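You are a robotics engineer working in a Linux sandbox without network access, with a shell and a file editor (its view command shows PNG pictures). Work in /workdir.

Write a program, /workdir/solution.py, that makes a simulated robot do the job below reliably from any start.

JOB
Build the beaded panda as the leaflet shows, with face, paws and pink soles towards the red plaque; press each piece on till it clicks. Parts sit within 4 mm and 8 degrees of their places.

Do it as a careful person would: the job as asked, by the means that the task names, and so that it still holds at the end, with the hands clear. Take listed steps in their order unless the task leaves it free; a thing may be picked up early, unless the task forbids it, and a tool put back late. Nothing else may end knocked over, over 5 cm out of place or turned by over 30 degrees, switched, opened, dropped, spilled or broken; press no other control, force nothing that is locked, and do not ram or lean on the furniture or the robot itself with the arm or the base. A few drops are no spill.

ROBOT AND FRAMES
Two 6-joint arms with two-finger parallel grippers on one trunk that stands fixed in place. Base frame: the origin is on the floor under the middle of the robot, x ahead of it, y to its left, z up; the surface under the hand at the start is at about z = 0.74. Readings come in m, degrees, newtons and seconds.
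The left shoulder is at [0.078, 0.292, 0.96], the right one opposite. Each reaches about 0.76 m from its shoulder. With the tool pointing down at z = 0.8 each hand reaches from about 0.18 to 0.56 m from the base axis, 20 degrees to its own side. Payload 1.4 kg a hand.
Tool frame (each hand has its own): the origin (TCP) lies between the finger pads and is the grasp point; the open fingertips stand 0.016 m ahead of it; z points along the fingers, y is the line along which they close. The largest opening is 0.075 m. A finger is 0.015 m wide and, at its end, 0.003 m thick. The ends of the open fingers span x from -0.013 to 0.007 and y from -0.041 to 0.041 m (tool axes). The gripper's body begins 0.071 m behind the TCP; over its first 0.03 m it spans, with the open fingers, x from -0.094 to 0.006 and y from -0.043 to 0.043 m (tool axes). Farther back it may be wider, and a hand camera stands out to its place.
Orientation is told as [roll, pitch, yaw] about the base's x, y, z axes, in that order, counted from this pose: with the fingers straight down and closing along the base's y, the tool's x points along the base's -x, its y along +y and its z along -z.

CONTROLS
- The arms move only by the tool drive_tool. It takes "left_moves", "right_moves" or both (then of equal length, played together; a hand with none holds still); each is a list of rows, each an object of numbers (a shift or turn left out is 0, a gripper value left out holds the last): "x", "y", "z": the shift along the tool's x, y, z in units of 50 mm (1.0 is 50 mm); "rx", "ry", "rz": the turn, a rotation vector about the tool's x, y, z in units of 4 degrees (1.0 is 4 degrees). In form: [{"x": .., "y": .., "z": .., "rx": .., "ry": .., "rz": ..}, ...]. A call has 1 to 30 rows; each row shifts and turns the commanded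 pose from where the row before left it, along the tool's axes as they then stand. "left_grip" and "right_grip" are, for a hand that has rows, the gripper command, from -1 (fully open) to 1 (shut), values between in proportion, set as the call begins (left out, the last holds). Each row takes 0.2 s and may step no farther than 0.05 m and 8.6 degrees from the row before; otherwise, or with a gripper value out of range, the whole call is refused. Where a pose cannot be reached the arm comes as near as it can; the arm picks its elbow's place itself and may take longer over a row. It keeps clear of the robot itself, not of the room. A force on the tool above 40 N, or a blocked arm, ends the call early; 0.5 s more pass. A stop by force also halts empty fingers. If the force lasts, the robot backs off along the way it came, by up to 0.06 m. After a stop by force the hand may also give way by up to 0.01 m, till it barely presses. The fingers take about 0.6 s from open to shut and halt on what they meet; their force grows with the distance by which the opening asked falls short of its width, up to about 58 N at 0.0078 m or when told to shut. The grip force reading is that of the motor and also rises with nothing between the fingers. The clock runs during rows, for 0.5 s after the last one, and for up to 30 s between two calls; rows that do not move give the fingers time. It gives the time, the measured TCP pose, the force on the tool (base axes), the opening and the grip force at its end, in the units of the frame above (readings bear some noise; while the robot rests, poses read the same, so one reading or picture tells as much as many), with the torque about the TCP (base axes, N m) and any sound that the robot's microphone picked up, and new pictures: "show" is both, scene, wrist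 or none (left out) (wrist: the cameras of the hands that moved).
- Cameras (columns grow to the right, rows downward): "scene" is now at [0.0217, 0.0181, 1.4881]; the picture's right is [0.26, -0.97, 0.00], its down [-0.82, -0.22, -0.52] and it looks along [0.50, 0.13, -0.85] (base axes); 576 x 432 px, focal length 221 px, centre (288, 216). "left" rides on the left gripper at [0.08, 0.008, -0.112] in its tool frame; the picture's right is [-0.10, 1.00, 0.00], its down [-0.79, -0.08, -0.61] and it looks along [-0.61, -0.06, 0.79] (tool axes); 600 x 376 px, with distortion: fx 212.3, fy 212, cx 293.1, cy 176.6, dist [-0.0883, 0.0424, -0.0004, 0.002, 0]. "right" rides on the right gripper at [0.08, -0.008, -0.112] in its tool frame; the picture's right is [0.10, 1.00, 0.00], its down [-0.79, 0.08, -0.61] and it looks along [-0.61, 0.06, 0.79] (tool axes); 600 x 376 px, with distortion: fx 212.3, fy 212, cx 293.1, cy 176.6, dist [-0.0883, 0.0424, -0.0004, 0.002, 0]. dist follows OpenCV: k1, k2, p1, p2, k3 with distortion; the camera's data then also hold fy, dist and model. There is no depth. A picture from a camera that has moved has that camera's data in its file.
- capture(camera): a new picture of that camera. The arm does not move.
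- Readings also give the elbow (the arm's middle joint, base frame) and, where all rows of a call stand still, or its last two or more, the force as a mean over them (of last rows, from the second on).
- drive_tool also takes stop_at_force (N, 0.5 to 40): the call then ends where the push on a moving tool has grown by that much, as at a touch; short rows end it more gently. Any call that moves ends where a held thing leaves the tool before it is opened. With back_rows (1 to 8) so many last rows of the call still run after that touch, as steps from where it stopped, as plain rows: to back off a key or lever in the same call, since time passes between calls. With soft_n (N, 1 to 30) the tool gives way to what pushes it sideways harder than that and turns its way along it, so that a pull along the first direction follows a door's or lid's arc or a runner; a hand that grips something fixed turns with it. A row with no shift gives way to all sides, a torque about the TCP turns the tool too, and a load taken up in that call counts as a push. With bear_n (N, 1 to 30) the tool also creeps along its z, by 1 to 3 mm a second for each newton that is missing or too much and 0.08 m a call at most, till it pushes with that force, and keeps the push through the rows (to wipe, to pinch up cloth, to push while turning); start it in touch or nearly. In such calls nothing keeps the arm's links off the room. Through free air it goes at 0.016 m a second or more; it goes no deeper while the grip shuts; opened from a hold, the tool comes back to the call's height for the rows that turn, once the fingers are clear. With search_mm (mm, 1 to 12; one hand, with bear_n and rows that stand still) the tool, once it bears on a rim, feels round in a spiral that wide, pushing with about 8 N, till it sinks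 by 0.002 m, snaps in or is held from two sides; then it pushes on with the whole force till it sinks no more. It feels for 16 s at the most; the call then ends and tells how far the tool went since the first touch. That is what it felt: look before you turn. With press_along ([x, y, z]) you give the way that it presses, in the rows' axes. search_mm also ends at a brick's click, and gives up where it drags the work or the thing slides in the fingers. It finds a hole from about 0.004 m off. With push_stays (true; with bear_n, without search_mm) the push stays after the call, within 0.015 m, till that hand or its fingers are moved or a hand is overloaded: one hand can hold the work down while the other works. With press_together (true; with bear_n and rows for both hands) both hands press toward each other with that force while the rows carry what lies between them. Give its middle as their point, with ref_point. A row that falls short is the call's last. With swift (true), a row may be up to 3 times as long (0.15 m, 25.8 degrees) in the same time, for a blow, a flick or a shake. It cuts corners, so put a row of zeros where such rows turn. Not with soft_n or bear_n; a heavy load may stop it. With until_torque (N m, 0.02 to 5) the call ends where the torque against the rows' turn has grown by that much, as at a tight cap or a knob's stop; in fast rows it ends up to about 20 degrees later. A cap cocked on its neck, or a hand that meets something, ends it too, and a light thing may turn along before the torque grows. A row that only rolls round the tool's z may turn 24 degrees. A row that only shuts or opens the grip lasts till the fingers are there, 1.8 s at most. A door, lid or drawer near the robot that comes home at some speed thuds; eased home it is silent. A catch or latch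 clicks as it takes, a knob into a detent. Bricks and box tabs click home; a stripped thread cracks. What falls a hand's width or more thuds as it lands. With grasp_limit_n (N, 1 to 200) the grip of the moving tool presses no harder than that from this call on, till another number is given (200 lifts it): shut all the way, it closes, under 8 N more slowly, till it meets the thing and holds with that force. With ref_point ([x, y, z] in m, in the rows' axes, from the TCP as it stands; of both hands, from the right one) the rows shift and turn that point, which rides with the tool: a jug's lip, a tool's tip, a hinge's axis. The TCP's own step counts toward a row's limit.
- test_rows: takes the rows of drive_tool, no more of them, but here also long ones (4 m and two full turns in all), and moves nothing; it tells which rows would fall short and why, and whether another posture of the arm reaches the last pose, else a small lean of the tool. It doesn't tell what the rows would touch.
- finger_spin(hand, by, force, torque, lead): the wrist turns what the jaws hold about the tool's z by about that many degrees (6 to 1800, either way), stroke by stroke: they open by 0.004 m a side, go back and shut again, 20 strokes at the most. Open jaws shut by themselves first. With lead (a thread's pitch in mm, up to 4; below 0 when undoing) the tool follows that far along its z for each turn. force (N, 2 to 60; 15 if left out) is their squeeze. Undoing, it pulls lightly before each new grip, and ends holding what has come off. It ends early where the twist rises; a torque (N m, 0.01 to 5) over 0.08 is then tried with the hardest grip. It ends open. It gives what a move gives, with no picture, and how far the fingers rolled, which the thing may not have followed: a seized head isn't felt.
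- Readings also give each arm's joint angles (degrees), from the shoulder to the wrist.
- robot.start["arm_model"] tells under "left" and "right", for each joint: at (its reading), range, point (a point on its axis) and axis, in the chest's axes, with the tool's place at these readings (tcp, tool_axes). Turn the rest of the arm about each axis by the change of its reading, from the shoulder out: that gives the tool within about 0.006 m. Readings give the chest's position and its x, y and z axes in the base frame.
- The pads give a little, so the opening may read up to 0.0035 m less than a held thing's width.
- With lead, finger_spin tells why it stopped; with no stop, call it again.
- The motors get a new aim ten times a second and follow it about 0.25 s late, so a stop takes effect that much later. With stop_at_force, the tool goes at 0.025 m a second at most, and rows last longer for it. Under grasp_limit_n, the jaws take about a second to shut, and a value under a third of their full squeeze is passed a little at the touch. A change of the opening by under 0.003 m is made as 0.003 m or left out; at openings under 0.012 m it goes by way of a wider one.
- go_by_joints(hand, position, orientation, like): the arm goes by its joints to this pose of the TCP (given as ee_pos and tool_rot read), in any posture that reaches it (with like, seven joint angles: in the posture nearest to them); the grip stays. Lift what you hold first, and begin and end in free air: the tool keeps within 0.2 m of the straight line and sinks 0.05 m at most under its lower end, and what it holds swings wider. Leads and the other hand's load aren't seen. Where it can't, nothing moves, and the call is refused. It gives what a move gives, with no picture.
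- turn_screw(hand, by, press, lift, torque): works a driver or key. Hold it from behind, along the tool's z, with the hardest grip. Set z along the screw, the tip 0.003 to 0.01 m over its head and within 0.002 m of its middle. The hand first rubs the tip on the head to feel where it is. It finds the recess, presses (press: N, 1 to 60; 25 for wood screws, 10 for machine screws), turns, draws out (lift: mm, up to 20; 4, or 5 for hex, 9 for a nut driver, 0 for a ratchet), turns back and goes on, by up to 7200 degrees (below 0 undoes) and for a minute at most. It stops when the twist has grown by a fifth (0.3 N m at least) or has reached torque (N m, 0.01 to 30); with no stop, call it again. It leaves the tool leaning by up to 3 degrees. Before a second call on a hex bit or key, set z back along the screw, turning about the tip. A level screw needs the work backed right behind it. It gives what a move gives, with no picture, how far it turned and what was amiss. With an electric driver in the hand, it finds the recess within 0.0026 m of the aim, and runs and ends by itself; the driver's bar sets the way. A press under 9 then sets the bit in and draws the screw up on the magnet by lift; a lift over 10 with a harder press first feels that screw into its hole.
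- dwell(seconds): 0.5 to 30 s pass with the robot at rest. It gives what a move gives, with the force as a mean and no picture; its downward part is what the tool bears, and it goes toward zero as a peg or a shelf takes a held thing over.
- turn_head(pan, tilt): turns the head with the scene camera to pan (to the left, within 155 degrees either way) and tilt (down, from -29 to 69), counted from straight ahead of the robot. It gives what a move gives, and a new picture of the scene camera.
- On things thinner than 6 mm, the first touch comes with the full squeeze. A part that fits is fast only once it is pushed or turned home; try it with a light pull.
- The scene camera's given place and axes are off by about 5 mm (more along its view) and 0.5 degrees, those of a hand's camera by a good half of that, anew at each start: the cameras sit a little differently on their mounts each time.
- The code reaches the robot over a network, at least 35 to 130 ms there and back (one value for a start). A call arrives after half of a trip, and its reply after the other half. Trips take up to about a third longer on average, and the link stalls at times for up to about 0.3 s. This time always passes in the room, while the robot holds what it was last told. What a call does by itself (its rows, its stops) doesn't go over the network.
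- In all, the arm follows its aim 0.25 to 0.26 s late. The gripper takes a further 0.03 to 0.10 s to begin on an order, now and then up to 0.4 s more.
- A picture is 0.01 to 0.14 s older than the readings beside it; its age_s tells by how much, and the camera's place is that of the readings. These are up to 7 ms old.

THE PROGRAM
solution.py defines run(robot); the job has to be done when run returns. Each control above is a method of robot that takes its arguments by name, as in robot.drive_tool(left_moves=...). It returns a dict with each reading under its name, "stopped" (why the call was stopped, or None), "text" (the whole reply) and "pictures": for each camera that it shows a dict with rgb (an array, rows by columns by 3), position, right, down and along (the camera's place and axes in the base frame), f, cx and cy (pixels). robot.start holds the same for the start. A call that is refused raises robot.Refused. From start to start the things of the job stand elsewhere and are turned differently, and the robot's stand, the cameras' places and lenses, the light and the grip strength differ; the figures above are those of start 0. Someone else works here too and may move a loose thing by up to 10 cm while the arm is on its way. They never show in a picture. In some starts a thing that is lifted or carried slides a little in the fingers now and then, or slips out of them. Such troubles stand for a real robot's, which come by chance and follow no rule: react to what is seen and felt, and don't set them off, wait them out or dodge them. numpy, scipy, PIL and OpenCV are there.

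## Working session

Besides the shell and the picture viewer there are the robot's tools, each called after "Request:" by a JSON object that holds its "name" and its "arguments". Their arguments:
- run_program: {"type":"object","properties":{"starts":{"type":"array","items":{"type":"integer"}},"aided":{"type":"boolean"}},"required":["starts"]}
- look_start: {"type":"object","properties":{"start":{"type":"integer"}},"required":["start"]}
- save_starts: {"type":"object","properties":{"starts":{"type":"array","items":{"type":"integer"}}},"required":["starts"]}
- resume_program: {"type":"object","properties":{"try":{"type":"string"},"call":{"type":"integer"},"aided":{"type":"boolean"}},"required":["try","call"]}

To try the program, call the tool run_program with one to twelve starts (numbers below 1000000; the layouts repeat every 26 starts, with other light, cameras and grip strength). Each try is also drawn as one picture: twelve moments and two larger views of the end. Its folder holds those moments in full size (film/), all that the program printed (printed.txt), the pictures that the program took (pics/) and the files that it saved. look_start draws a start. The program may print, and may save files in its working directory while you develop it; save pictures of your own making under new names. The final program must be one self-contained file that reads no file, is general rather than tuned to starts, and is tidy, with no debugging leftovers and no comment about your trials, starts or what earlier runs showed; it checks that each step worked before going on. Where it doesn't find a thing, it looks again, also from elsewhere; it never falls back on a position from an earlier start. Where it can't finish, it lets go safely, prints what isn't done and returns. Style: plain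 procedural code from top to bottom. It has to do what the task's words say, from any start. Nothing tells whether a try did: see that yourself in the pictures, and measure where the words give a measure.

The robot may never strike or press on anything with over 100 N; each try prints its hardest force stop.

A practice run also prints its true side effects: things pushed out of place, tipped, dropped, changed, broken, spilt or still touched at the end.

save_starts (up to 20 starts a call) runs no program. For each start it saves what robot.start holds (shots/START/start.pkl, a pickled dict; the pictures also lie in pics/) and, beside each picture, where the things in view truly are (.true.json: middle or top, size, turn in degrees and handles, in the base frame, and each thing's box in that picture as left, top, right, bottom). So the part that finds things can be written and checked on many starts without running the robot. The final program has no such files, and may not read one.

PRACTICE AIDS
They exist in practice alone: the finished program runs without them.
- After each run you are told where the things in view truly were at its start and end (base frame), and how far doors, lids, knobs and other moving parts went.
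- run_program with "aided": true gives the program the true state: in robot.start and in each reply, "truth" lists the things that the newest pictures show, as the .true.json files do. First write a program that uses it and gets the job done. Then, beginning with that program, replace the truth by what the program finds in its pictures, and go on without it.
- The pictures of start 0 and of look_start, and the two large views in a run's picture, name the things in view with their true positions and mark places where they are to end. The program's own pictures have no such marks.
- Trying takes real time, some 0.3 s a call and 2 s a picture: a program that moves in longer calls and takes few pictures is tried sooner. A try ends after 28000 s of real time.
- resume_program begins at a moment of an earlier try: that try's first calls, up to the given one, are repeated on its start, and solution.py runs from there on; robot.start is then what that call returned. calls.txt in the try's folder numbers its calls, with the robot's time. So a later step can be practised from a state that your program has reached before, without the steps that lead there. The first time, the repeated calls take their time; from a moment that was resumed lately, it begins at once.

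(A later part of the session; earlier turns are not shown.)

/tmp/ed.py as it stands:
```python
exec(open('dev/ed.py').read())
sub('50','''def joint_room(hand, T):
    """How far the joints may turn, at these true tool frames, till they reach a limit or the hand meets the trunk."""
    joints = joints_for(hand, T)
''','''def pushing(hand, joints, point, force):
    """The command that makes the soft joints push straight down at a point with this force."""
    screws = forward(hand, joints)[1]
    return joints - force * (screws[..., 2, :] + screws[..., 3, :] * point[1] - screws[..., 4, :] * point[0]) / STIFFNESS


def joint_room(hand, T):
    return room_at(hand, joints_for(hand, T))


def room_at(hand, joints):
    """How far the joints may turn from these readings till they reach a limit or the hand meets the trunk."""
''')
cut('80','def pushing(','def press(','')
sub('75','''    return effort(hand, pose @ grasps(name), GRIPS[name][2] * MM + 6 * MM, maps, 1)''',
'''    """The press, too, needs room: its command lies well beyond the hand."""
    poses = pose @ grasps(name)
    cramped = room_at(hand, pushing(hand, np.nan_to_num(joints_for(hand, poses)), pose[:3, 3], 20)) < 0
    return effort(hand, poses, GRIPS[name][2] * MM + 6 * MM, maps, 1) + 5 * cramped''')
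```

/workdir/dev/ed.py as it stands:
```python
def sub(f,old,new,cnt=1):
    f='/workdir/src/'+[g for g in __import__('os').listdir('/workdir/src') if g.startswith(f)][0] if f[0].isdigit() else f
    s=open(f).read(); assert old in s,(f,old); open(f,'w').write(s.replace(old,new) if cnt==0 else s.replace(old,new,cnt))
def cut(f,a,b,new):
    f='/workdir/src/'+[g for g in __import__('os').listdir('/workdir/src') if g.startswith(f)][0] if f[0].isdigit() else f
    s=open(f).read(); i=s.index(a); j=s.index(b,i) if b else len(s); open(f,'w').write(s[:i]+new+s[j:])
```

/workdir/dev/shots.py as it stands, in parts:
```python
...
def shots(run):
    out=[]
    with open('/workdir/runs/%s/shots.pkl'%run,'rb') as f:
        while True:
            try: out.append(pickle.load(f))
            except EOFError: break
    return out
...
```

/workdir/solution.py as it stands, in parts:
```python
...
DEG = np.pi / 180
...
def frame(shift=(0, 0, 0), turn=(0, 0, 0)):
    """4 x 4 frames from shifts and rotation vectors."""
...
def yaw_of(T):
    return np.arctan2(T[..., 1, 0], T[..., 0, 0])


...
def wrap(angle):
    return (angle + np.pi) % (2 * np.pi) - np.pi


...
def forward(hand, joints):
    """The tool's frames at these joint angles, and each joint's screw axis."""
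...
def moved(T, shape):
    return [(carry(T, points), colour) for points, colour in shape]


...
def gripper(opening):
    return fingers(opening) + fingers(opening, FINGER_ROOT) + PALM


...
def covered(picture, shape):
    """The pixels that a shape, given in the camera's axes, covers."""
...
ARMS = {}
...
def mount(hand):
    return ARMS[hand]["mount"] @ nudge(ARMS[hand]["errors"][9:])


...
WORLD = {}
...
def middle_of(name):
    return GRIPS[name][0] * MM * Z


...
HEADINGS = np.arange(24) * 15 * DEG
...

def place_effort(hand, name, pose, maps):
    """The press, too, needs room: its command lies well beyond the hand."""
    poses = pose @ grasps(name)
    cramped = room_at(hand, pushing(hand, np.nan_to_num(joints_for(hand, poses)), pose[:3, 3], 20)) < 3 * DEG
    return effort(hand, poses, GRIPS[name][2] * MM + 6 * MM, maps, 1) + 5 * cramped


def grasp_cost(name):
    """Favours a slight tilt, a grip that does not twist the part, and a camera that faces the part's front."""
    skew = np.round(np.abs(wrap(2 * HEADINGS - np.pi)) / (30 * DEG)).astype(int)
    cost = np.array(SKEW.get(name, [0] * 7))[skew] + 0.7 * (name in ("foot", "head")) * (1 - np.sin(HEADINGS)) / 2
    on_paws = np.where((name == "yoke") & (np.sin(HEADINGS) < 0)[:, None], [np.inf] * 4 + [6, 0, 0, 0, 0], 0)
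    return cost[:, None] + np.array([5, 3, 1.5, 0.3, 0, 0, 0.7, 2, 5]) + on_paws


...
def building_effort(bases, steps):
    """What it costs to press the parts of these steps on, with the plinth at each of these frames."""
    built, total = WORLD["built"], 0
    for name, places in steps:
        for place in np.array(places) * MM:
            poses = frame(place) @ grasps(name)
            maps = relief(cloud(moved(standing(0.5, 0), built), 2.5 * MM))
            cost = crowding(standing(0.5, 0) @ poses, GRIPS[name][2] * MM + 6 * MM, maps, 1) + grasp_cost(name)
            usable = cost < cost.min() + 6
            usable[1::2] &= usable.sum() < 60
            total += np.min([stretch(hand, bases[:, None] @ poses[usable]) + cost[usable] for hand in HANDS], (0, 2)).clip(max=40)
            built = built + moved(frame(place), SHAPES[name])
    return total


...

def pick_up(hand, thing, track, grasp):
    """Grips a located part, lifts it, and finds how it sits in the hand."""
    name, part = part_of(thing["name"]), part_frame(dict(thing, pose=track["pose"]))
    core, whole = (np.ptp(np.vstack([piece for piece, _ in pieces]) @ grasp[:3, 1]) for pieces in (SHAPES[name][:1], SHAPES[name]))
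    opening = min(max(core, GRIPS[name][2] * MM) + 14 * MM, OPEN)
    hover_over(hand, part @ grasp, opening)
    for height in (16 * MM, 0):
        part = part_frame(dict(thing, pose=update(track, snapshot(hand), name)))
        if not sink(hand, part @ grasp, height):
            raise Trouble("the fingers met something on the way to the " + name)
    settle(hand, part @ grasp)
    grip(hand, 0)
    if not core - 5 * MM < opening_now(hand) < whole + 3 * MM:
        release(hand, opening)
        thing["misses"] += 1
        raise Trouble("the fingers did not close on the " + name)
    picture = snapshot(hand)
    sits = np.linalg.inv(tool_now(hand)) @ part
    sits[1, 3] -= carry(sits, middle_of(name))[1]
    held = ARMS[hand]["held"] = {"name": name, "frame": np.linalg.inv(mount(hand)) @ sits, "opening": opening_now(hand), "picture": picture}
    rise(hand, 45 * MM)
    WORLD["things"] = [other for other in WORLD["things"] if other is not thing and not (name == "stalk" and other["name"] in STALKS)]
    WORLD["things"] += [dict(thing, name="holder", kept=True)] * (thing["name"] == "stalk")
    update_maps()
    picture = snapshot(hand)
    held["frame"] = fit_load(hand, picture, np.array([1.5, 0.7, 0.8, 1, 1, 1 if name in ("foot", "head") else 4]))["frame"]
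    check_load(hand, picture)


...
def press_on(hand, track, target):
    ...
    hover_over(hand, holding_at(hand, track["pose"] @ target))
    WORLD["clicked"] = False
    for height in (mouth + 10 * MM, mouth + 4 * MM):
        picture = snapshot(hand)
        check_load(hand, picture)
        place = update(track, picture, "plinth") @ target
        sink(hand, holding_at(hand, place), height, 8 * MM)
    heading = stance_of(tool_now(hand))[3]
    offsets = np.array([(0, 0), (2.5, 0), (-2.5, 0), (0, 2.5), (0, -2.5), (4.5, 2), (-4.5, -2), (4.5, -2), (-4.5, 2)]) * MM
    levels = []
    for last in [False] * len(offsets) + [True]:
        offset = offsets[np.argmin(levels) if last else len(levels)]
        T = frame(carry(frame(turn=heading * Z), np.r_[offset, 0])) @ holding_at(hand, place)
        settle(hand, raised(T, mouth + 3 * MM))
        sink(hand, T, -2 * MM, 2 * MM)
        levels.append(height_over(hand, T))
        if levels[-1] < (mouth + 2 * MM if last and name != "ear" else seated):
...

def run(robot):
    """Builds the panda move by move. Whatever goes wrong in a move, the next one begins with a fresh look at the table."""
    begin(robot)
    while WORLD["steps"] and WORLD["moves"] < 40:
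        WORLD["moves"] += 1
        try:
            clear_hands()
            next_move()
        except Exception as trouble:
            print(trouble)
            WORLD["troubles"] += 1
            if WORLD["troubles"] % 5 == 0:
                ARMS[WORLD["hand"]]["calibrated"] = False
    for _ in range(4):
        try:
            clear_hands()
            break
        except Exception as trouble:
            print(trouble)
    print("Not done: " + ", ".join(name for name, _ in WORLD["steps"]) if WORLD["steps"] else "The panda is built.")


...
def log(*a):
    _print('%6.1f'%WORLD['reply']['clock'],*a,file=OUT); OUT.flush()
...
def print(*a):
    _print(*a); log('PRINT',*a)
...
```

```bash
cd /workdir; for s in 3022 3024 3048; do echo == $s; ls -l --time-style=full-iso runs/041_start$s/{solution.py,film.png,out.txt} | awk '{print $7}' | cut -c1-8 | tr '\n' ' '; echo; awk '/plan ear/{f=1} f' runs/041_start$s/out.txt | grep -E "plan |REL|load|located|sink to -2|PRESSED|PRINT|FALLEN" | cut -c1-200 | sed -E 's/\[\(.head.*//' | head -48; done; uptime
```

```text
== 3022
00:00:00 10:48:20 10:29:48 
 832.6 plan ear left 0.6 (-29, 2, 133.7) grasp [-0. 20.] [-29.    2.  133.7] yaw 0.0 tilt 0 -> 0
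 871.6 located left ear [404.5 -15.9 742.8] yaw -0.0 doubt [0.7 0.7 1.1 0.4 0.4 0.8] [(1.0, 0), (1.0, 1), (1.0, 1), (1.0, 1), (1.0, 2)] TRUE-est [ 2.5  8.9 -2.8] yaw 0.0 tilt 0
 871.6 plan ear left 0.6 (-29, 2, 133.7) grasp [-0. 20.] [-29.    2.  133.7] yaw 0.0 tilt 0 -> 0
 894.0    load ear w 20.2 shift(tool) [-0.7 -0.1  0. ] turn(tool) [ 0. -0. -0.] match 1.00 n 16 TRUE-est [ 0.6  8.3 -5.1] yaw 0.0 tilt 1
 903.2    REL believed [-0.1 -0.3 30.1] true [-1.  -0.1 29.3] tilt 1 | part err [-5.4  2.7 -1.6] place err [-4.5  2.5 -0.8] [('plinth', [0.526, 0.134, 0.757], -71.0, 0), ('head', [0.521, 0.146, 0.857]
 906.4    REL believed [ 0.7 -1.  16.1] true [-0.1 -0.4 14.3] tilt 1 | part err [-5.2  2.8 -2.5] place err [-4.4  2.3 -0.7] [('plinth', [0.526, 0.134, 0.757], -71.0, 0), ('head', [0.521, 0.146, 0.857]
 913.1    sink to -2.0 False off [0.7 0.1 1.7] F [-1.0, 0.3, 0.9]
 917.9 PRESSED ON [-29.    2.  133.7] yaw 0.0
 929.0 plan ear left 1.4 (5, 2, 133.7) grasp [-30.  30.] [  5.    2.  133.7] yaw 15.0 tilt 0 -> 0
 970.2 located left ear [ 436.8 -187.9  743.8] yaw 0.0 doubt [0.9 0.7 1.  0.5 0.4 0.8] [(1.0, 1), (1.0, 2), (1.0, 4), (1.0, 0)] TRUE-est [-1.8 10.9 -3.8] yaw -0.0 tilt 0
 970.2 plan ear left 1.5 (5, 2, 133.7) grasp [-45.  30.] [  5.    2.  133.7] yaw 30.0 tilt 0 -> 0
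 990.6    load ear w 19.7 shift(tool) [-1.2 -0.1  0. ] turn(tool) [ 0.  0. -0.] match 1.00 n 15 TRUE-est [-2.2 10.2 -6.8] yaw 0.4 tilt 1
1000.2    REL believed [ 0.4 -1.6 29.1] true [-1.2 -1.4 28.3] tilt 2 | part err [-6.5  0.8 -0.9] place err [-4.9  0.6 -0. ] [('plinth', [0.526, 0.134, 0.757], -71.0, 0), ('head', [0.521, 0.146, 0.857]
1003.3    REL believed [ 0.6  0.9 18.9] true [-2.   0.6 18.3] tilt 3 | part err [-7.3  0.1 -0.9] place err [-4.7  0.4 -0.3] [('plinth', [0.526, 0.134, 0.757], -71.0, 0), ('head', [0.521, 0.146, 0.857]
1009.5    sink to -2.0 False off [ 0.6 -0.3 10.7] F [-0.2, -0.4, -0.2]
1012.0    REL believed [-0.8  1.3 12.3] true [-4.   1.8 11.3] tilt 3 | part err [-8.8  1.4 -1.6] place err [-5.6  0.9 -0.6] [('plinth', [0.526, 0.134, 0.757], -71.0, 0), ('head', [0.521, 0.146, 0.857]
1020.3    sink to -2.0 False off [ 0.  -0.2  2.8] F [0.4, 1.4, -0.5]
1025.3 PRESSED ON [  5.    2.  133.7] yaw 30.0
1036.8 PRINT Not done: stalk, sprig
== 3024
00:00:00 10:54:24 10:29:50 
 957.1 plan ear left 0.6 (-29, 2, 133.7) grasp [15. 10.] [-29.    2.  133.7] yaw 0.0 tilt 0 -> 0
 997.0 located left ear [590.  331.3 739.5] yaw 0.0 doubt [0.7 0.6 1.1 0.4 0.4 0.8] [(1.0, 0), (1.0, 2), (1.0, 1), (1.0, 3), (1.0, 1)] TRUE-est [-1.   3.7  0.5] yaw -0.0 tilt 0
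 997.0 plan ear left 0.6 (-29, 2, 133.7) grasp [75. 20.] [-29.    2.  133.7] yaw 0.0 tilt 0 -> 0
1017.6    load ear w 20.6 shift(tool) [-0.5 -0.   0.1] turn(tool) [-0.  0.  0.] match 1.00 n 16 TRUE-est [-2.1  3.  -0.9] yaw -0.2 tilt 0
1027.8    REL believed [-0.3  1.5 26.6] true [-0.1  1.3 24.3] tilt 1 | part err [-1.4  4.9 -2.3] place err [-1.5  5.1 -0. ] [('plinth', [0.488, 0.223, 0.757], -103.0, 0), ('head', [0.49, 0.235, 0.857]
1030.3    REL believed [ 0.3 -1.  17.6] true [ 1.3 -1.3 15.3] tilt 0 | part err [-0.6  4.  -2.3] place err [-1.6  4.3 -0. ] [('plinth', [0.488, 0.223, 0.757], -103.0, 0), ('head', [0.49, 0.235, 0.857]
1040.2    sink to -2.0 False off [ 0.9 -0.2  2.5] F [1.7, -0.6, 5.5]
1045.2 PRESSED ON [-29.    2.  133.7] yaw 0.0
1129.5 plan ear left 2.4 (5, 2, 133.7) grasp [-15.  20.] [  5.    2.  133.7] yaw 15.0 tilt 0 -> 0
1182.5 FALLEN left ear [501.8 -58.9 749.6] yaw -38.5 tilt 82 [(0.92, 2), (1.0, 0), (0.48, 0), (1.0, 1), (1.0, 2), (0.81, 0), (0.83, 0)] TRUE ear off [ 0.2  5.8 -1.7] tilt 0 yaw -24.0
1182.5 plan ear right 6.6 None grasp [55.9 30. ] [ 362.6 -157.6  741.6] yaw -12.7 tilt 82 -> 12
1193.2 plan ear right 6.6 None grasp [55.9 30. ] [ 360.6 -157.6  741.6] yaw -12.7 tilt 82 -> 12
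1245.9 plan ear right 5.6 None grasp [55.9 30. ] [381.7  69.7 741.6] yaw 32.3 tilt 82 -> 12
1295.3 FALLEN right ear [492.7 -63.4 737.6] yaw 0.1 tilt 0 [(1.0, 1), (1.0, 0), (0.65, 0), (0.93, 1), (1.0, 1), (1.0, 1), (1.0, 1)] TRUE ear off [5.3 4.4 4.3] tilt 0 yaw -24.0
1333.0 located right ear [493.3 -64.  739.4] yaw 0.1 doubt [0.6 0.7 1.2 0.4 0.4 0.8] [(1.0, 1), (1.0, 0), (1.0, 2), (1.0, 1), (1.0, 1)] TRUE-est [4.7 5.  0.6] yaw -0.1 tilt 0
1333.0 plan ear right 5.6 None grasp [ 0.1 10. ] [399.  67. 740.] yaw 0.0 tilt 0 -> 0
1356.3    load ear w 19.6 shift(tool) [0.5 0.2 0.1] turn(tool) [ 0.  0. -0.] match 1.00 n 15 TRUE-est [6.2 3.6 0.1] yaw -0.1 tilt 1
1387.2 PRINT Not done: ear, stalk, sprig
== 3048
00:00:00 10:48:52 10:29:50 
 877.9 plan ear left 1.5 (-29, 2, 133.7) grasp [-45.  30.] [-29.    2.  133.7] yaw 30.0 tilt 0 -> 0
 921.0 located left ear [ 428.5 -187.2  744. ] yaw 0.0 doubt [1.  1.  1.  0.4 0.4 0.8] [(1.0, 3), (1.0, 0), (1.0, 3), (1.0, 0)] TRUE-est [ 6.5 10.2 -4. ] yaw -0.0 tilt 0
 921.0 plan ear left 1.5 (-29, 2, 133.7) grasp [-45.  30.] [-29.    2.  133.7] yaw 30.0 tilt 0 -> 0
 943.4    load ear w 19.7 shift(tool) [-1.6 -0.   0.1] turn(tool) [ 0.  0. -0.] match 1.00 n 15 TRUE-est [ 8.6  9.  -8.3] yaw 0.4 tilt 1
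 954.2    REL believed [ 0.3 -2.8 31.3] true [ 1.1 -3.  29.3] tilt 2 | part err [-3.9  8.2 -1.5] place err [-4.8  8.4  0.4] [('plinth', [0.525, 0.131, 0.757], -72.0, 0), ('head', [0.52, 0.142, 0.857],
 957.3    REL believed [-0.5 -0.1 16.1] true [ 0.2  0.1 14.3] tilt 3 | part err [-4.3  8.6 -1.3] place err [-5.   8.4  0.5] [('plinth', [0.525, 0.131, 0.757], -72.0, 0), ('head', [0.52, 0.142, 0.857],
 964.9    sink to -2.0 False off [1.3 0.3 2. ] F [-0.7, 0.6, 2.4]
 969.8 PRESSED ON [-29.    2.  133.7] yaw 30.0
 981.4 plan ear left 0.6 (5, 2, 133.7) grasp [-0. 20.] [  5.    2.  133.7] yaw 0.0 tilt 0 -> 0
1024.3 located left ear [399.1 -14.3 742.6] yaw 0.0 doubt [0.7 0.6 1.  0.4 0.4 0.8] [(1.0, 1), (1.0, 1), (1.0, 1), (1.0, 2), (1.0, 2)] TRUE-est [ 7.9  7.3 -2.6] yaw -0.0 tilt 0
1024.3 plan ear left 0.6 (5, 2, 133.7) grasp [ 0. 20.] [  5.    2.  133.7] yaw 0.0 tilt 0 -> 0
1042.8    load ear w 20.2 shift(tool) [-0.3 -0.   0. ] turn(tool) [-0. -0.  0.] match 1.00 n 16 TRUE-est [ 8.3  7.5 -4.5] yaw 0.2 tilt 1
1050.3    REL believed [ 1.4 -2.  33.5] true [ 2.  -3.2 31.3] tilt 1 | part err [-0.6  8.4 -1.5] place err [-1.1  9.6  0.7] [('plinth', [0.525, 0.131, 0.757], -72.0, 0), ('head', [0.52, 0.142, 0.857],
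1054.2    REL believed [-0.3 -0.8 18.4] true [ 0.4 -1.6 16.3] tilt 1 | part err [-0.4  8.6 -1.6] place err [-1.1  9.4  0.5] [('plinth', [0.525, 0.131, 0.757], -72.0, 0), ('head', [0.52, 0.142, 0.857],
1064.0    sink to -2.0 False off [ 1.3 -0.6  3.4] F [1.0, -0.8, 3.6]
1068.9 PRESSED ON [  5.    2.  133.7] yaw 0.0
1080.7 PRINT Not done: stalk, sprig
 10:55:36 up 22:37,  0 users,  load average: 0.06, 0.12, 0.14
```

```bash
cd /workdir; python - <<'EOF'
exec(open('dev/ed.py').read())
sub('75','''def place_effort(hand, name, pose, maps):''','''def twisting(name):
    """The yoke turns in fingers that close on it askew, so such a grip is a last resort for pressing it on."""
    return 15.0 * (name == "yoke") * (np.abs(np.cos(HEADINGS)) > 0.1)[:, None]


def place_effort(hand, name, pose, maps):''')
sub('75','maps, 1) + 5 * cramped','maps, 1) + 5 * cramped + twisting(name)')
sub('75','maps, 1) + grasp_cost(name)\n','maps, 1) + grasp_cost(name) + twisting(name)\n')
sub('80','''def pick_up(hand, thing, track, grasp):''','''def fit_grip(hand, picture):
    """Finds how a part sits that has just been lifted; the fingers may have turned the yoke till it lies square to them."""
    held = ARMS[hand]["held"]
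    name, start, views = held["name"], held["frame"], []
    closing, middle = (mount(hand) @ start)[1], middle_of(name)
    skew = wrap(2 * np.arctan2(closing[1], closing[0])) / 2
    for share in (0, 0.5, 1) if name == "yoke" and abs(skew) > 7 * DEG else (0,):
        held["frame"] = start @ frame(middle, share * skew * Z) @ frame(-middle)
        views.append(fit_load(hand, picture, np.array([1.5, 0.7, 0.8, 1, 1, 1 if name in ("foot", "head") else 4])))
    held["frame"] = max(views, key=lambda view: view["match"])["frame"]


def pick_up(hand, thing, track, grasp):''')
sub('80','''    held["frame"] = fit_load(hand, picture, np.array([1.5, 0.7, 0.8, 1, 1, 1 if name in ("foot", "head") else 4]))["frame"]
    check_load''','''    fit_grip(hand, picture)
    check_load''')
sub('80','''    held = ARMS[hand]["held"] = {"name": name''','''    ARMS[hand]["held"] = {"name": name''')
sub('80','(0, -2.5), (4.5, 2)','(0, -2.5), (5, 0), (-5, 0), (4.5, 2)')
sub('90','''WORLD["steps"] and WORLD["moves"] < 40:''','''WORLD["steps"] and WORLD["moves"] < 40 and WORLD["refusals"] < 6 and WORLD["reply"]["clock"] < 3600:''')
EOF
cat src/*.py > solution.py; cat > /tmp/yk.py <<'EOF'
import glob,pickle,re,os
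exec(open('/workdir/solution.py').read())
for run in sorted(glob.glob('/workdir/runs/03[0348]_start*'))+sorted(glob.glob('/workdir/runs/031_start*')):
    txt=open(run+'/out.txt').read()
    if not os.path.exists(run+'/shots.pkl'): continue
    f=open(run+'/shots.pkl','rb'); prev=False
    while True:
        try: P=pickle.load(f)
        except Exception: break
        H=P['arm']['held']; now=bool(H and H['name']=='yoke'); first=now and not prev; prev=now
        if not first: continue
        h=P['hand']; ARMS[h]=P['arm']; c=(mount(h)@H['frame'])[1]; skew=wrap(2*np.arctan2(c[1],c[0]))/2/DEG
        if abs(skew)<7: continue
        T=forward(h,P['joints'])[0]; WORLD['reply']={h+'_ee_pos':T[:3,3],h+'_tool_rot':Rotation.from_matrix(T[:3,:3]@np.diag([-1,1,-1])).as_euler('xyz',degrees=True),h+'_grip_width':P['opening']}
        P['rgb']=cv2.imdecode(P['png'],1)[...,::-1].copy(); P['maps']={}; P['hidden']=covered(P,moved(np.linalg.inv(mount(h)),gripper(P['opening'])))
        ty=[t['yaw'] for t in P['truth'] if 'yoke' in t['name']]
        e=lambda F:round(float(wrap(ty[0]*DEG-yaw_of(P['camera']@F))/DEG),1) if ty else None
        e0=e(H['frame']); log=[]; _f=fit_load
        def fl(*a):
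            v=_f(*a); log.append((e(v['frame']),round(float(v['match']),3),v['points'])); return v
        fit_load=fl; fit_grip(h,P); fit_load=_f
        print(run[-11:],'skew %.0f'%skew,'before',e0,log,'->',e(H['frame']),flush=True)
EOF
(OMP_NUM_THREADS=1 timeout 50 python /tmp/yk.py 2>&1 | tail -20); for s in 3001 3002 3003 3004 3005 3006 3007 3008 3009 3010 3011 3012; do echo -n "$(stat -c %y runs/039_start$s/pics/003_scene.png | cut -c12-16)-$(stat -c %y runs/039_start$s/film.png | cut -c12-16) "; done
```

```text
033_start52 skew -15 before -5.1 [(0.3, 0.923, 52), (1.5, 0.918, 49), (3.0, 0.922, 51)] -> 0.3
033_start57 skew -15 before -5.4 [(-3.2, 0.176, 51), (0.6, 0.2, 50), (9.7, 0.16, 50)] -> 0.6
034_start63 skew 15 before 6.6 [(0.6, 0.96, 50), (-0.9, 0.923, 52), (-3.1, 0.824, 51)] -> 0.6
034_start64 skew -30 before -20.8 [(-20.7, 0.02, 51), (-3.3, 0.14, 50), (8.2, 0.217, 46)] -> 8.2
/031_start5 skew -15 before -5.3 [(0.2, 0.981, 54), (1.8, 1.0, 52), (3.5, 0.981, 52)] -> 1.8
/031_start8 skew 63 before 21.8 [(21.8, 0.467, 60), (55.8, 0.317, 63), (79.9, 0.275, 51)] -> 21.8
/031_start8 skew -62 before -7.6 [(-10.4, 0.64, 75), (-38.2, 0.309, 68), (-66.1, 0.386, 57)] -> -10.4
00:00-00:00 00:00-00:00 00:00-00:00 00:00-00:00 00:00-00:00 00:00-00:00 00:00-00:00 00:00-00:00 00:00-00:00 00:00-00:00 00:00-00:00 00:00-00:00 
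```

```bash
cd /workdir; for r in 034 038 039 040 041; do for d in runs/${r}_start*; do echo -n "$(ls -l --time-style=+%H:%M $d/solution.py $d/out.txt $d/calls.txt $d/printed.txt 2>/dev/null | awk '{printf "%s/",$6}') "; done; echo; done; cat src/*.py > solution.py; rm -rf dev/src_042; cp -r src dev/src_042; python - <<'EOF'
import pickle
exec(open('/workdir/solution.py').read())
print(twisting('yoke').T, twisting('ear').shape)
EOF
grep -n "held\b" src/80_handle.py | sed -n 22,40p; sed -n '/^def pick_up/,/^def holding_at/p' src/80_handle.py
```

```text
00:00/00:37/00:37/23:58/ 00:00/00:38/00:38/00:00/ 00:00/00:37/00:37/00:00/ 00:00/00:39/00:39/23:59/ 00:00/00:48/00:48/23:58/ 00:00/00:44/00:44/23:59/ 00:00/00:39/00:39/00:00/ 00:00/00:36/00:36/23:58/ 00:00/00:41/00:41/23:58/ 00:00/00:38/00:38/00:00/ 00:00/00:40/00:40/23:59/ 00:00/00:36/00:36/23:59/ 
00:00/04:43/04:43/04:08/ 00:00/04:45/04:45/04:08/ 00:00/05:04/05:04/04:08/ 00:00/04:45/04:45/04:08/ 
00:00/05:45/05:08/ 00:00/05:52/05:09/ 00:00/05:53/05:08/ 00:00/05:41/05:09/ 00:00/05:39/05:08/ 00:00/05:42/05:08/ 00:00/05:42/05:09/ 00:00/05:39/05:08/ 00:00/05:35/05:08/ 00:00/05:38/05:08/ 00:00/05:45/05:09/ 00:00/06:00/05:08/ 
00:00/06:42/06:05/ 00:00/06:53/06:05/ 00:00/06:58/06:06/ 00:00/06:39/06:06/ 00:00/06:43/06:06/ 00:00/06:44/06:05/ 00:00/06:57/06:06/ 00:00/06:41/06:07/ 00:00/06:45/06:07/ 00:00/10:18/06:07/ 00:00/06:38/06:05/ 00:00/09:28/06:07/ 
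00:00/10:48/10:48/10:29/ 00:00/10:54/10:54/10:29/ 00:00/10:48/10:48/10:29/ 
[[15. 15. 15. 15. 15. 15.  0. 15. 15. 15. 15. 15. 15. 15. 15. 15. 15. 15.
   0. 15. 15. 15. 15. 15.]] (24, 1)
100:            raise Trouble("the " + held["name"] + " has slid in the fingers")
101:    held["picture"] = picture
106:    held = ARMS[hand]["held"]
107:    name, start, views = held["name"], held["frame"], []
111:        held["frame"] = start @ frame(middle, share * skew * Z) @ frame(-middle)
113:    held["frame"] = max(views, key=lambda view: view["match"])["frame"]
135:    ARMS[hand]["held"] = {"name": name, "frame": np.linalg.inv(mount(hand)) @ sits, "opening": opening_now(hand), "picture": picture}
146:    """The tool's frame at which the held part has this frame."""
147:    return T @ np.linalg.inv(mount(hand) @ ARMS[hand]["held"]["frame"])
162:    ARMS[hand]["held"] = None
167:    """Sets the held part on the table."""
168:    name, T = ARMS[hand]["held"]["name"], holding_at(hand, pose)
200:    """Brings the held part to its place on the tracked plinth, feels its way onto the peg and presses it home."""
201:    name = ARMS[hand]["held"]["name"]
def pick_up(hand, thing, track, grasp):
    """Grips a located part, lifts it, and finds how it sits in the hand."""
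    name, part = part_of(thing["name"]), part_frame(dict(thing, pose=track["pose"]))
    core, whole = (np.ptp(np.vstack([piece for piece, _ in pieces]) @ grasp[:3, 1]) for pieces in (SHAPES[name][:1], SHAPES[name]))
    opening = min(max(core, GRIPS[name][2] * MM) + 14 * MM, OPEN)
    hover_over(hand, part @ grasp, opening)
    for height in (16 * MM, 0):
        part = part_frame(dict(thing, pose=update(track, snapshot(hand), name)))
        if not sink(hand, part @ grasp, height):
            raise Trouble("the fingers met something on the way to the " + name)
    settle(hand, part @ grasp)
    grip(hand, 0)
    if not core - 5 * MM < opening_now(hand) < whole + 3 * MM:
        release(hand, opening)
        thing["misses"] += 1
        raise Trouble("the fingers did not close on the " + name)
    picture = snapshot(hand)
    sits = np.linalg.inv(tool_now(hand)) @ part
    sits[1, 3] -= carry(sits, middle_of(name))[1]
    ARMS[hand]["held"] = {"name": name, "frame": np.linalg.inv(mount(hand)) @ sits, "opening": opening_now(hand), "picture": picture}
    rise(hand, 45 * MM)
    WORLD["things"] = [other for other in WORLD["things"] if other is not thing and not (name == "stalk" and other["name"] in STALKS)]
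    WORLD["things"] += [dict(thing, name="holder", kept=True)] * (thing["name"] == "stalk")
    update_maps()
    picture = snapshot(hand)
    fit_grip(hand, picture)
    check_load(hand, picture)


def holding_at(hand, T):
```

```bash
cd /workdir; python - <<'EOF'
exec(open('dev/ed.py').read())
sub('90','''WORLD["steps"] and WORLD["moves"] < 40 and WORLD["refusals"] < 6 and WORLD["reply"]["clock"] < 3600:''','''WORLD["steps"] and worth_going_on():''')
sub('90','''def run(robot):''','''def worth_going_on():
    """The job is given up when one part has taken too many moves or keeps refusing its peg, or after 50 minutes."""
    return WORLD["moves"] < 40 and WORLD["refusals"] < 6 and WORLD["reply"]["clock"] < 50 * 60


def run(robot):''')
EOF
cat src/*.py > solution.py; rm -rf dev/src_042; cp -r src dev/src_042; python -c "
exec(open('solution.py').read())"; grep -n "press(hand" solution.py; grep -nE "truth|open\(|log\(" solution.py | grep -v np.log; tail -30 solution.py
```

```text
1876:def press(hand, point, limit):
1917:            press(hand, place[:3, 3], limit)
                          held=None, calibrated=False, failures=0)
        jump(hand, joints_for(hand, parked(hand)))
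    robot.turn_head(pan=10, tilt=57)


def worth_going_on():
    """The job is given up when one part has taken too many moves or keeps refusing its peg, or after 50 minutes."""
    return WORLD["moves"] < 40 and WORLD["refusals"] < 6 and WORLD["reply"]["clock"] < 50 * 60


def run(robot):
    """Builds the panda move by move. Whatever goes wrong in a move, the next one begins with a fresh look at the table."""
    begin(robot)
    while WORLD["steps"] and worth_going_on():
        WORLD["moves"] += 1
        try:
            clear_hands()
            next_move()
        except Exception as trouble:
            print(trouble)
            WORLD["troubles"] += 1
            if WORLD["troubles"] % 5 == 0:
                ARMS[WORLD["hand"]]["calibrated"] = False
    for _ in range(4):
        try:
            clear_hands()
            break
        except Exception as trouble:
            print(trouble)
    print("Not done: " + ", ".join(name for name, _ in WORLD["steps"]) if WORLD["steps"] else "The panda is built.")
```

Request:
{"name": "run_program", "arguments": {"starts": [4003,4006,4007,4008,4009,4010,4011,4012,4013,4014]}}

```text
start 4003: the program ran to its end; ended at 1281 s after 872 calls; force stops 0; side effects: none; picture: runs/042_start4003/film.png
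truly, at the start (base frame, m): panda plinth middle [0.539, 0.075, 0.757], turned -82.0 degrees; panda body middle [0.412, 0.268, 0.769], turned 30.0 degrees; panda shoulder yoke middle [0.474, -0.084, 0.753], turned 0.0 degrees; panda head middle [0.547, 0.245, 0.765], turned 152.0 degrees; panda ear middle [0.436, 0.153, 0.749], turned 120.0 degrees; panda foot middle [0.393, 0.064, 0.751], turned -124.0 degrees; panda ear middle [0.402, -0.03, 0.749], turned 156.0 degrees; panda foot middle [0.577, 0.342, 0.751], turned 170.0 degrees; panda tail middle [0.592, -0.035, 0.749], turned -111.0 degrees; bamboo stalk middle [0.627, -0.176, 0.808], turned -54.0 degrees; bamboo sprig middle [0.322, -0.056, 0.753], turned -153.0 degrees; stalk holder middle [0.627, -0.176, 0.755], turned -54.0 degrees
truly, at the end (base frame, m): panda plinth middle [0.528, 0.086, 0.757], turned -40.0 degrees; panda body middle [0.521, 0.096, 0.791], turned -11.0 degrees; panda shoulder yoke middle [0.515, 0.089, 0.826], turned -40.0 degrees; panda head middle [0.519, 0.094, 0.857], turned -44.0 degrees; panda ear middle [0.533, 0.084, 0.883], turned 64.0 degrees; panda foot middle [0.479, 0.08, 0.773], turned -41.0 degrees; panda ear middle [0.509, 0.107, 0.884], turned 116.0 degrees; panda foot middle [0.512, 0.052, 0.773], turned -41.0 degrees; panda tail middle [0.547, 0.127, 0.771], turned -154.0 degrees; bamboo stalk middle [0.559, 0.045, 0.824], turned -100.0 degrees; bamboo sprig middle [0.564, 0.04, 0.891], turned -40.0 degrees
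The panda is built.

start 4006: the program ran to its end; ended at 1419 s after 950 calls; force stops 0; side effects: none; picture: runs/042_start4006/film.png
truly, at the start (base frame, m): panda plinth middle [0.558, 0.17, 0.757], turned -133.0 degrees; panda body middle [0.497, 0.377, 0.769], turned -39.0 degrees; panda shoulder yoke middle [0.258, 0.087, 0.753], turned -131.0 degrees; panda head middle [0.392, 0.264, 0.765], turned -47.0 degrees; panda ear middle [0.533, 0.03, 0.749], turned 18.0 degrees; panda foot middle [0.316, 0.241, 0.751], turned 118.0 degrees; panda ear middle [0.565, -0.028, 0.749], turned 149.0 degrees; panda foot middle [0.483, 0.043, 0.751], turned 5.0 degrees; panda tail middle [0.331, 0.087, 0.749], turned -22.0 degrees; bamboo stalk middle [0.497, -0.093, 0.808], turned -112.0 degrees; bamboo sprig middle [0.406, -0.038, 0.753], turned 36.0 degrees; stalk holder middle [0.497, -0.093, 0.755], turned -112.0 degrees
truly, at the end (base frame, m): panda plinth middle [0.512, 0.173, 0.757], turned -133.0 degrees; panda body middle [0.522, 0.181, 0.791], turned -171.0 degrees; panda shoulder yoke middle [0.515, 0.187, 0.826], turned -133.0 degrees; panda head middle [0.519, 0.183, 0.857], turned -134.0 degrees; panda ear middle [0.509, 0.17, 0.883], turned -107.0 degrees; panda foot middle [0.508, 0.223, 0.773], turned -133.0 degrees; panda ear middle [0.532, 0.193, 0.883], turned -105.0 degrees; panda foot middle [0.478, 0.191, 0.773], turned -133.0 degrees; panda tail middle [0.551, 0.153, 0.771], turned -119.0 degrees; bamboo stalk middle [0.469, 0.145, 0.824], turned 3.0 degrees; bamboo sprig middle [0.464, 0.14, 0.891], turned -132.0 degrees
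The panda is built.

start 4007: the program ran to its end; ended at 1239 s after 832 calls; force stops 0; side effects: none; picture: runs/042_start4007/film.png
truly, at the start (base frame, m): panda plinth middle [0.406, 0.11, 0.757], turned -76.0 degrees; panda body middle [0.497, 0.302, 0.769], turned -43.0 degrees; panda shoulder yoke middle [0.488, -0.019, 0.753], turned 179.0 degrees; panda head middle [0.238, 0.224, 0.765], turned 4.0 degrees; panda ear middle [0.567, 0.1, 0.749], turned 109.0 degrees; panda foot middle [0.297, -0.017, 0.751], turned -22.0 degrees; panda ear middle [0.226, -0.139, 0.749], turned -58.0 degrees; panda foot middle [0.35, -0.068, 0.751], turned 146.0 degrees; panda tail middle [0.311, 0.271, 0.749], turned 78.0 degrees; bamboo stalk middle [0.45, -0.125, 0.808], turned -56.0 degrees; bamboo sprig middle [0.352, -0.154, 0.753], turned -73.0 degrees; stalk holder middle [0.45, -0.125, 0.755], turned -56.0 degrees
truly, at the end (base frame, m): panda plinth middle [0.406, 0.109, 0.757], turned -76.0 degrees; panda body middle [0.405, 0.121, 0.791], turned -116.0 degrees; panda shoulder yoke middle [0.397, 0.119, 0.826], turned -76.0 degrees; panda head middle [0.402, 0.121, 0.857], turned -77.0 degrees; panda ear middle [0.409, 0.106, 0.884], turned 96.0 degrees; panda foot middle [0.362, 0.133, 0.773], turned -80.0 degrees; panda ear middle [0.401, 0.139, 0.883], turned -133.0 degrees; panda foot middle [0.373, 0.091, 0.773], turned -75.0 degrees; panda tail middle [0.444, 0.131, 0.771], turned 3.0 degrees; bamboo stalk middle [0.406, 0.058, 0.824], turned -166.0 degrees; bamboo sprig middle [0.4, 0.06, 0.891], turned 164.0 degrees
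no clear way for the left hand
no clear way for the left hand
The panda is built.

start 4008: the program ran to its end; ended at 1317 s after 885 calls; force stops 0; side effects: none; picture: runs/042_start4008/film.png
truly, at the start (base frame, m): panda plinth middle [0.468, 0.047, 0.757], turned 16.0 degrees; panda body middle [0.277, 0.127, 0.769], turned 34.0 degrees; panda shoulder yoke middle [0.478, -0.229, 0.753], turned -92.0 degrees; panda head middle [0.547, 0.354, 0.765], turned 30.0 degrees; panda ear middle [0.573, 0.176, 0.749], turned -96.0 degrees; panda foot middle [0.518, 0.175, 0.751], turned -59.0 degrees; panda ear middle [0.226, -0.076, 0.749], turned 134.0 degrees; panda foot middle [0.204, 0.186, 0.751], turned 72.0 degrees; panda tail middle [0.435, 0.24, 0.749], turned -105.0 degrees; bamboo stalk middle [0.493, -0.106, 0.808], turned -107.0 degrees; bamboo sprig middle [0.382, -0.162, 0.753], turned -61.0 degrees; stalk holder middle [0.493, -0.106, 0.755], turned -107.0 degrees; sample sign middle [0.615, 0.398, 0.757], turned -84.0 degrees
truly, at the end (base frame, m): panda plinth middle [0.47, 0.051, 0.757], turned 15.0 degrees; panda body middle [0.458, 0.05, 0.791], turned 48.0 degrees; panda shoulder yoke middle [0.46, 0.042, 0.826], turned 16.0 degrees; panda head middle [0.459, 0.048, 0.857], turned 11.0 degrees; panda ear middle [0.475, 0.054, 0.883], turned -83.0 degrees; panda foot middle [0.446, 0.007, 0.773], turned 13.0 degrees; panda ear middle [0.442, 0.048, 0.884], turned 179.0 degrees; panda foot middle [0.489, 0.018, 0.773], turned 15.0 degrees; panda tail middle [0.448, 0.089, 0.771], turned -92.0 degrees; bamboo stalk middle [0.521, 0.052, 0.824], turned -166.0 degrees; bamboo sprig middle [0.519, 0.045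, 0.891], turned -107.0 degrees
the foot is not where it seemed to be
The panda is built.

start 4009: the program ran to its end; ended at 1687 s after 1165 calls; force stops 0; side effects: none; picture: runs/042_start4009/film.png
truly, at the start (base frame, m): panda plinth middle [0.477, 0.048, 0.757], turned -90.0 degrees; panda body middle [0.35, 0.118, 0.769], turned -116.0 degrees; panda shoulder yoke middle [0.59, -0.188, 0.753], turned 55.0 degrees; panda head middle [0.511, 0.215, 0.765], turned 179.0 degrees; panda ear middle [0.557, -0.285, 0.749], turned 86.0 degrees; panda foot middle [0.271, -0.027, 0.751], turned -96.0 degrees; panda ear middle [0.368, -0.021, 0.749], turned -65.0 degrees; panda foot middle [0.579, -0.086, 0.751], turned 35.0 degrees; panda tail middle [0.498, -0.253, 0.749], turned -143.0 degrees; bamboo stalk middle [0.45, -0.11, 0.808], turned -79.0 degrees; bamboo sprig middle [0.618, 0.006, 0.753], turned -135.0 degrees; stalk holder middle [0.45, -0.11, 0.755], turned -79.0 degrees; sample sign middle [0.665, 0.298, 0.757], turned -84.0 degrees
truly, at the end (base frame, m): panda plinth middle [0.484, 0.043, 0.757], turned -83.0 degrees; panda body middle [0.485, 0.056, 0.791], turned 162.0 degrees; panda shoulder yoke middle [0.476, 0.054, 0.826], turned -82.0 degrees; panda head middle [0.482, 0.056, 0.857], turned -81.0 degrees; panda ear middle [0.488, 0.04, 0.884], turned 8.0 degrees; panda foot middle [0.444, 0.073, 0.773], turned -83.0 degrees; panda ear middle [0.483, 0.073, 0.883], turned -145.0 degrees; panda foot middle [0.449, 0.029, 0.773], turned -85.0 degrees; panda tail middle [0.525, 0.061, 0.771], turned 163.0 degrees; bamboo stalk middle [0.479, -0.008, 0.824], turned -173.0 degrees; bamboo sprig middle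 [0.479, -0.015, 0.891], turned -83.0 degrees
the ear does not go on
The panda is built.

start 4010: the program ran to its end; ended at 1434 s after 1049 calls; force stops 0; side effects: none; picture: runs/042_start4010/film.png
truly, at the start (base frame, m): panda plinth middle [0.561, 0.109, 0.757], turned -94.0 degrees; panda body middle [0.364, 0.296, 0.769], turned -135.0 degrees; panda shoulder yoke middle [0.412, 0.08, 0.753], turned 127.0 degrees; panda head middle [0.551, 0.386, 0.765], turned -74.0 degrees; panda ear middle [0.435, -0.177, 0.749], turned 156.0 degrees; panda foot middle [0.605, 0.255, 0.751], turned 100.0 degrees; panda ear middle [0.407, -0.007, 0.749], turned 31.0 degrees; panda foot middle [0.301, -0.06, 0.751], turned -7.0 degrees; panda tail middle [0.422, 0.202, 0.749], turned 145.0 degrees; bamboo stalk middle [0.47, -0.105, 0.808], turned -62.0 degrees; bamboo sprig middle [0.56, -0.017, 0.753], turned 30.0 degrees; stalk holder middle [0.47, -0.105, 0.755], turned -62.0 degrees
truly, at the end (base frame, m): panda plinth middle [0.524, 0.132, 0.757], turned -71.0 degrees; panda body middle [0.522, 0.144, 0.791], turned 156.0 degrees; panda shoulder yoke middle [0.514, 0.141, 0.826], turned -71.0 degrees; panda head middle [0.52, 0.143, 0.857], turned -73.0 degrees; panda ear middle [0.528, 0.127, 0.883], turned 116.0 degrees; panda foot middle [0.492, 0.111, 0.773], turned -72.0 degrees; panda ear middle [0.518, 0.159, 0.884], turned -40.0 degrees; panda foot middle [0.478, 0.152, 0.773], turned -71.0 degrees; bamboo stalk middle [0.529, 0.081, 0.824], turned -131.0 degrees; bamboo sprig middle [0.534, 0.086, 0.891], turned 49.0 degrees
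the foot has been moved
The panda is built.

start 4011: the program ran to its end; ended at 1314 s after 889 calls; force stops 0; side effects: none; picture: runs/042_start4011/film.png
truly, at the start (base frame, m): panda plinth middle [0.509, 0.072, 0.757], turned 86.0 degrees; panda body middle [0.446, 0.226, 0.769], turned -19.0 degrees; panda shoulder yoke middle [0.329, -0.121, 0.753], turned -56.0 degrees; panda head middle [0.3, 0.227, 0.765], turned 95.0 degrees; panda ear middle [0.369, -0.233, 0.749], turned -178.0 degrees; panda foot middle [0.34, 0.095, 0.751], turned 8.0 degrees; panda ear middle [0.293, -0.035, 0.749], turned 32.0 degrees; panda foot middle [0.417, -0.035, 0.751], turned -83.0 degrees; panda tail middle [0.416, 0.142, 0.749], turned -174.0 degrees; bamboo stalk middle [0.458, -0.138, 0.808], turned -56.0 degrees; bamboo sprig middle [0.539, -0.108, 0.753], turned -6.0 degrees; stalk holder middle [0.458, -0.138, 0.755], turned -56.0 degrees; sample sign middle [0.615, 0.298, 0.757], turned -84.0 degrees
truly, at the end (base frame, m): panda plinth middle [0.517, 0.063, 0.757], turned -8.0 degrees; panda body middle [0.505, 0.067, 0.791], turned -27.0 degrees; panda shoulder yoke middle [0.504, 0.058, 0.826], turned -8.0 degrees; panda head middle [0.505, 0.064, 0.857], turned -8.0 degrees; panda ear middle [0.523, 0.065, 0.883], turned -161.0 degrees; panda foot middle [0.479, 0.031, 0.773], turned -8.0 degrees; panda ear middle [0.49, 0.07, 0.884], turned 26.0 degrees; panda foot middle [0.522, 0.025, 0.773], turned -8.0 degrees; bamboo stalk middle [0.565, 0.045, 0.824], turned -98.0 degrees; bamboo sprig middle [0.572, 0.044, 0.891], turned -7.0 degrees
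the plinth has been moved
The panda is built.

start 4012: the program ran to its end; ended at 1568 s after 993 calls; force stops 0; side effects: none; picture: runs/042_start4012/film.png
truly, at the start (base frame, m): panda plinth middle [0.489, 0.223, 0.757], turned -102.0 degrees; panda body middle [0.346, 0.36, 0.769], turned -32.0 degrees; panda shoulder yoke middle [0.466, 0.05, 0.753], turned 155.0 degrees; panda head middle [0.363, 0.266, 0.765], turned 118.0 degrees; panda ear middle [0.498, -0.059, 0.749], turned -24.0 degrees; panda foot middle [0.316, 0.194, 0.751], turned 82.0 degrees; panda ear middle [0.589, 0.335, 0.749], turned 25.0 degrees; panda foot middle [0.531, 0.385, 0.751], turned -30.0 degrees; panda tail middle [0.38, 0.198, 0.749], turned 112.0 degrees; bamboo stalk middle [0.436, -0.043, 0.808], turned -90.0 degrees; bamboo sprig middle [0.58, 0.046, 0.753], turned -111.0 degrees; stalk holder middle [0.436, -0.043, 0.755], turned -90.0 degrees
truly, at the end (base frame, m): panda plinth middle [0.491, 0.221, 0.757], turned -101.0 degrees; panda body middle [0.496, 0.232, 0.791], turned -131.0 degrees; panda shoulder yoke middle [0.487, 0.234, 0.826], turned -101.0 degrees; panda head middle [0.493, 0.232, 0.857], turned -103.0 degrees; panda ear middle [0.492, 0.216, 0.883], turned -96.0 degrees; panda foot middle [0.453, 0.218, 0.773], turned -101.0 degrees; panda ear middle [0.499, 0.248, 0.884], turned -76.0 degrees; panda foot middle [0.461, 0.261, 0.773], turned -101.0 degrees; bamboo stalk middle [0.47, 0.174, 0.824], turned 169.0 degrees; bamboo sprig middle [0.469, 0.167, 0.891], turned -100.0 degrees
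the ear has been moved
the ear has been moved
the ear has been moved
no clear way for the left hand
a move fell short
The panda is built.

start 4013: the program ran to its end; ended at 1530 s after 1012 calls; force stops 0; side effects: none; picture: runs/042_start4013/film.png
truly, at the start (base frame, m): panda plinth middle [0.533, 0.168, 0.757], turned -89.0 degrees; panda body middle [0.423, 0.36, 0.769], turned 161.0 degrees; panda shoulder yoke middle [0.291, -0.105, 0.753], turned 63.0 degrees; panda head middle [0.29, 0.246, 0.765], turned -68.0 degrees; panda ear middle [0.427, 0.009, 0.749], turned -5.0 degrees; panda foot middle [0.289, 0.138, 0.751], turned -155.0 degrees; panda ear middle [0.498, -0.041, 0.749], turned 145.0 degrees; panda foot middle [0.415, 0.063, 0.751], turned -16.0 degrees; panda tail middle [0.302, 0.064, 0.749], turned 106.0 degrees; bamboo stalk middle [0.515, -0.168, 0.808], turned -105.0 degrees; bamboo sprig middle [0.53, 0.038, 0.753], turned 108.0 degrees; stalk holder middle [0.515, -0.168, 0.755], turned -105.0 degrees; sample sign middle [0.665, 0.348, 0.757], turned -84.0 degrees; leaflet middle [0.747, 0.041, 0.873], turned -87.0 degrees
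truly, at the end (base frame, m): panda plinth middle [0.523, 0.174, 0.757], turned -89.0 degrees; panda body middle [0.525, 0.186, 0.791], turned 71.0 degrees; panda shoulder yoke middle [0.516, 0.186, 0.826], turned -90.0 degrees; panda head middle [0.522, 0.186, 0.857], turned -91.0 degrees; panda ear middle [0.525, 0.202, 0.883], turned -94.0 degrees; panda foot middle [0.486, 0.163, 0.773], turned -90.0 degrees; panda ear middle [0.525, 0.169, 0.884], turned 100.0 degrees; panda foot middle [0.485, 0.207, 0.773], turned -89.0 degrees; bamboo stalk middle [0.512, 0.123, 0.824], turned -1.0 degrees; bamboo sprig middle [0.505, 0.127, 0.891], turned 150.0 degrees
the foot has been moved
no clear way for the left hand
no clear way for the left hand
The panda is built.

start 4014: the program ran to its end; ended at 1286 s after 932 calls; force stops 0; side effects: none; picture: runs/042_start4014/film.png
truly, at the start (base frame, m): panda plinth middle [0.549, 0.205, 0.757], turned 94.0 degrees; panda body middle [0.511, 0.507, 0.769], turned -175.0 degrees; panda shoulder yoke middle [0.409, 0.129, 0.753], turned -38.0 degrees; panda head middle [0.558, 0.394, 0.765], turned -176.0 degrees; panda ear middle [0.445, 0.257, 0.749], turned -33.0 degrees; panda foot middle [0.509, 0.315, 0.751], turned 55.0 degrees; panda ear middle [0.482, -0.152, 0.749], turned -48.0 degrees; panda foot middle [0.673, 0.283, 0.751], turned -124.0 degrees; panda tail middle [0.653, 0.195, 0.749], turned 101.0 degrees; bamboo stalk middle [0.604, 0.076, 0.808], turned -73.0 degrees; bamboo sprig middle [0.464, 0.023, 0.753], turned 136.0 degrees; stalk holder middle [0.604, 0.076, 0.755], turned -73.0 degrees
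truly, at the end (base frame, m): panda plinth middle [0.549, 0.205, 0.757], turned 94.0 degrees; panda body middle [0.548, 0.193, 0.791], turned -81.0 degrees; panda shoulder yoke middle [0.556, 0.194, 0.826], turned 94.0 degrees; panda head middle [0.55, 0.193, 0.857], turned 93.0 degrees; panda ear middle [0.546, 0.21, 0.883], turned 2.0 degrees; panda foot middle [0.585, 0.218, 0.773], turned 102.0 degrees; panda ear middle [0.548, 0.177, 0.884], turned 46.0 degrees; panda tail middle [0.507, 0.19, 0.771], turned 125.0 degrees; bamboo stalk middle [0.557, 0.256, 0.824], turned -41.0 degrees; bamboo sprig middle [0.552, 0.252, 0.891], turned -147.0 degrees
the foot has slid in the fingers
the tail has been moved
The panda is built.
```

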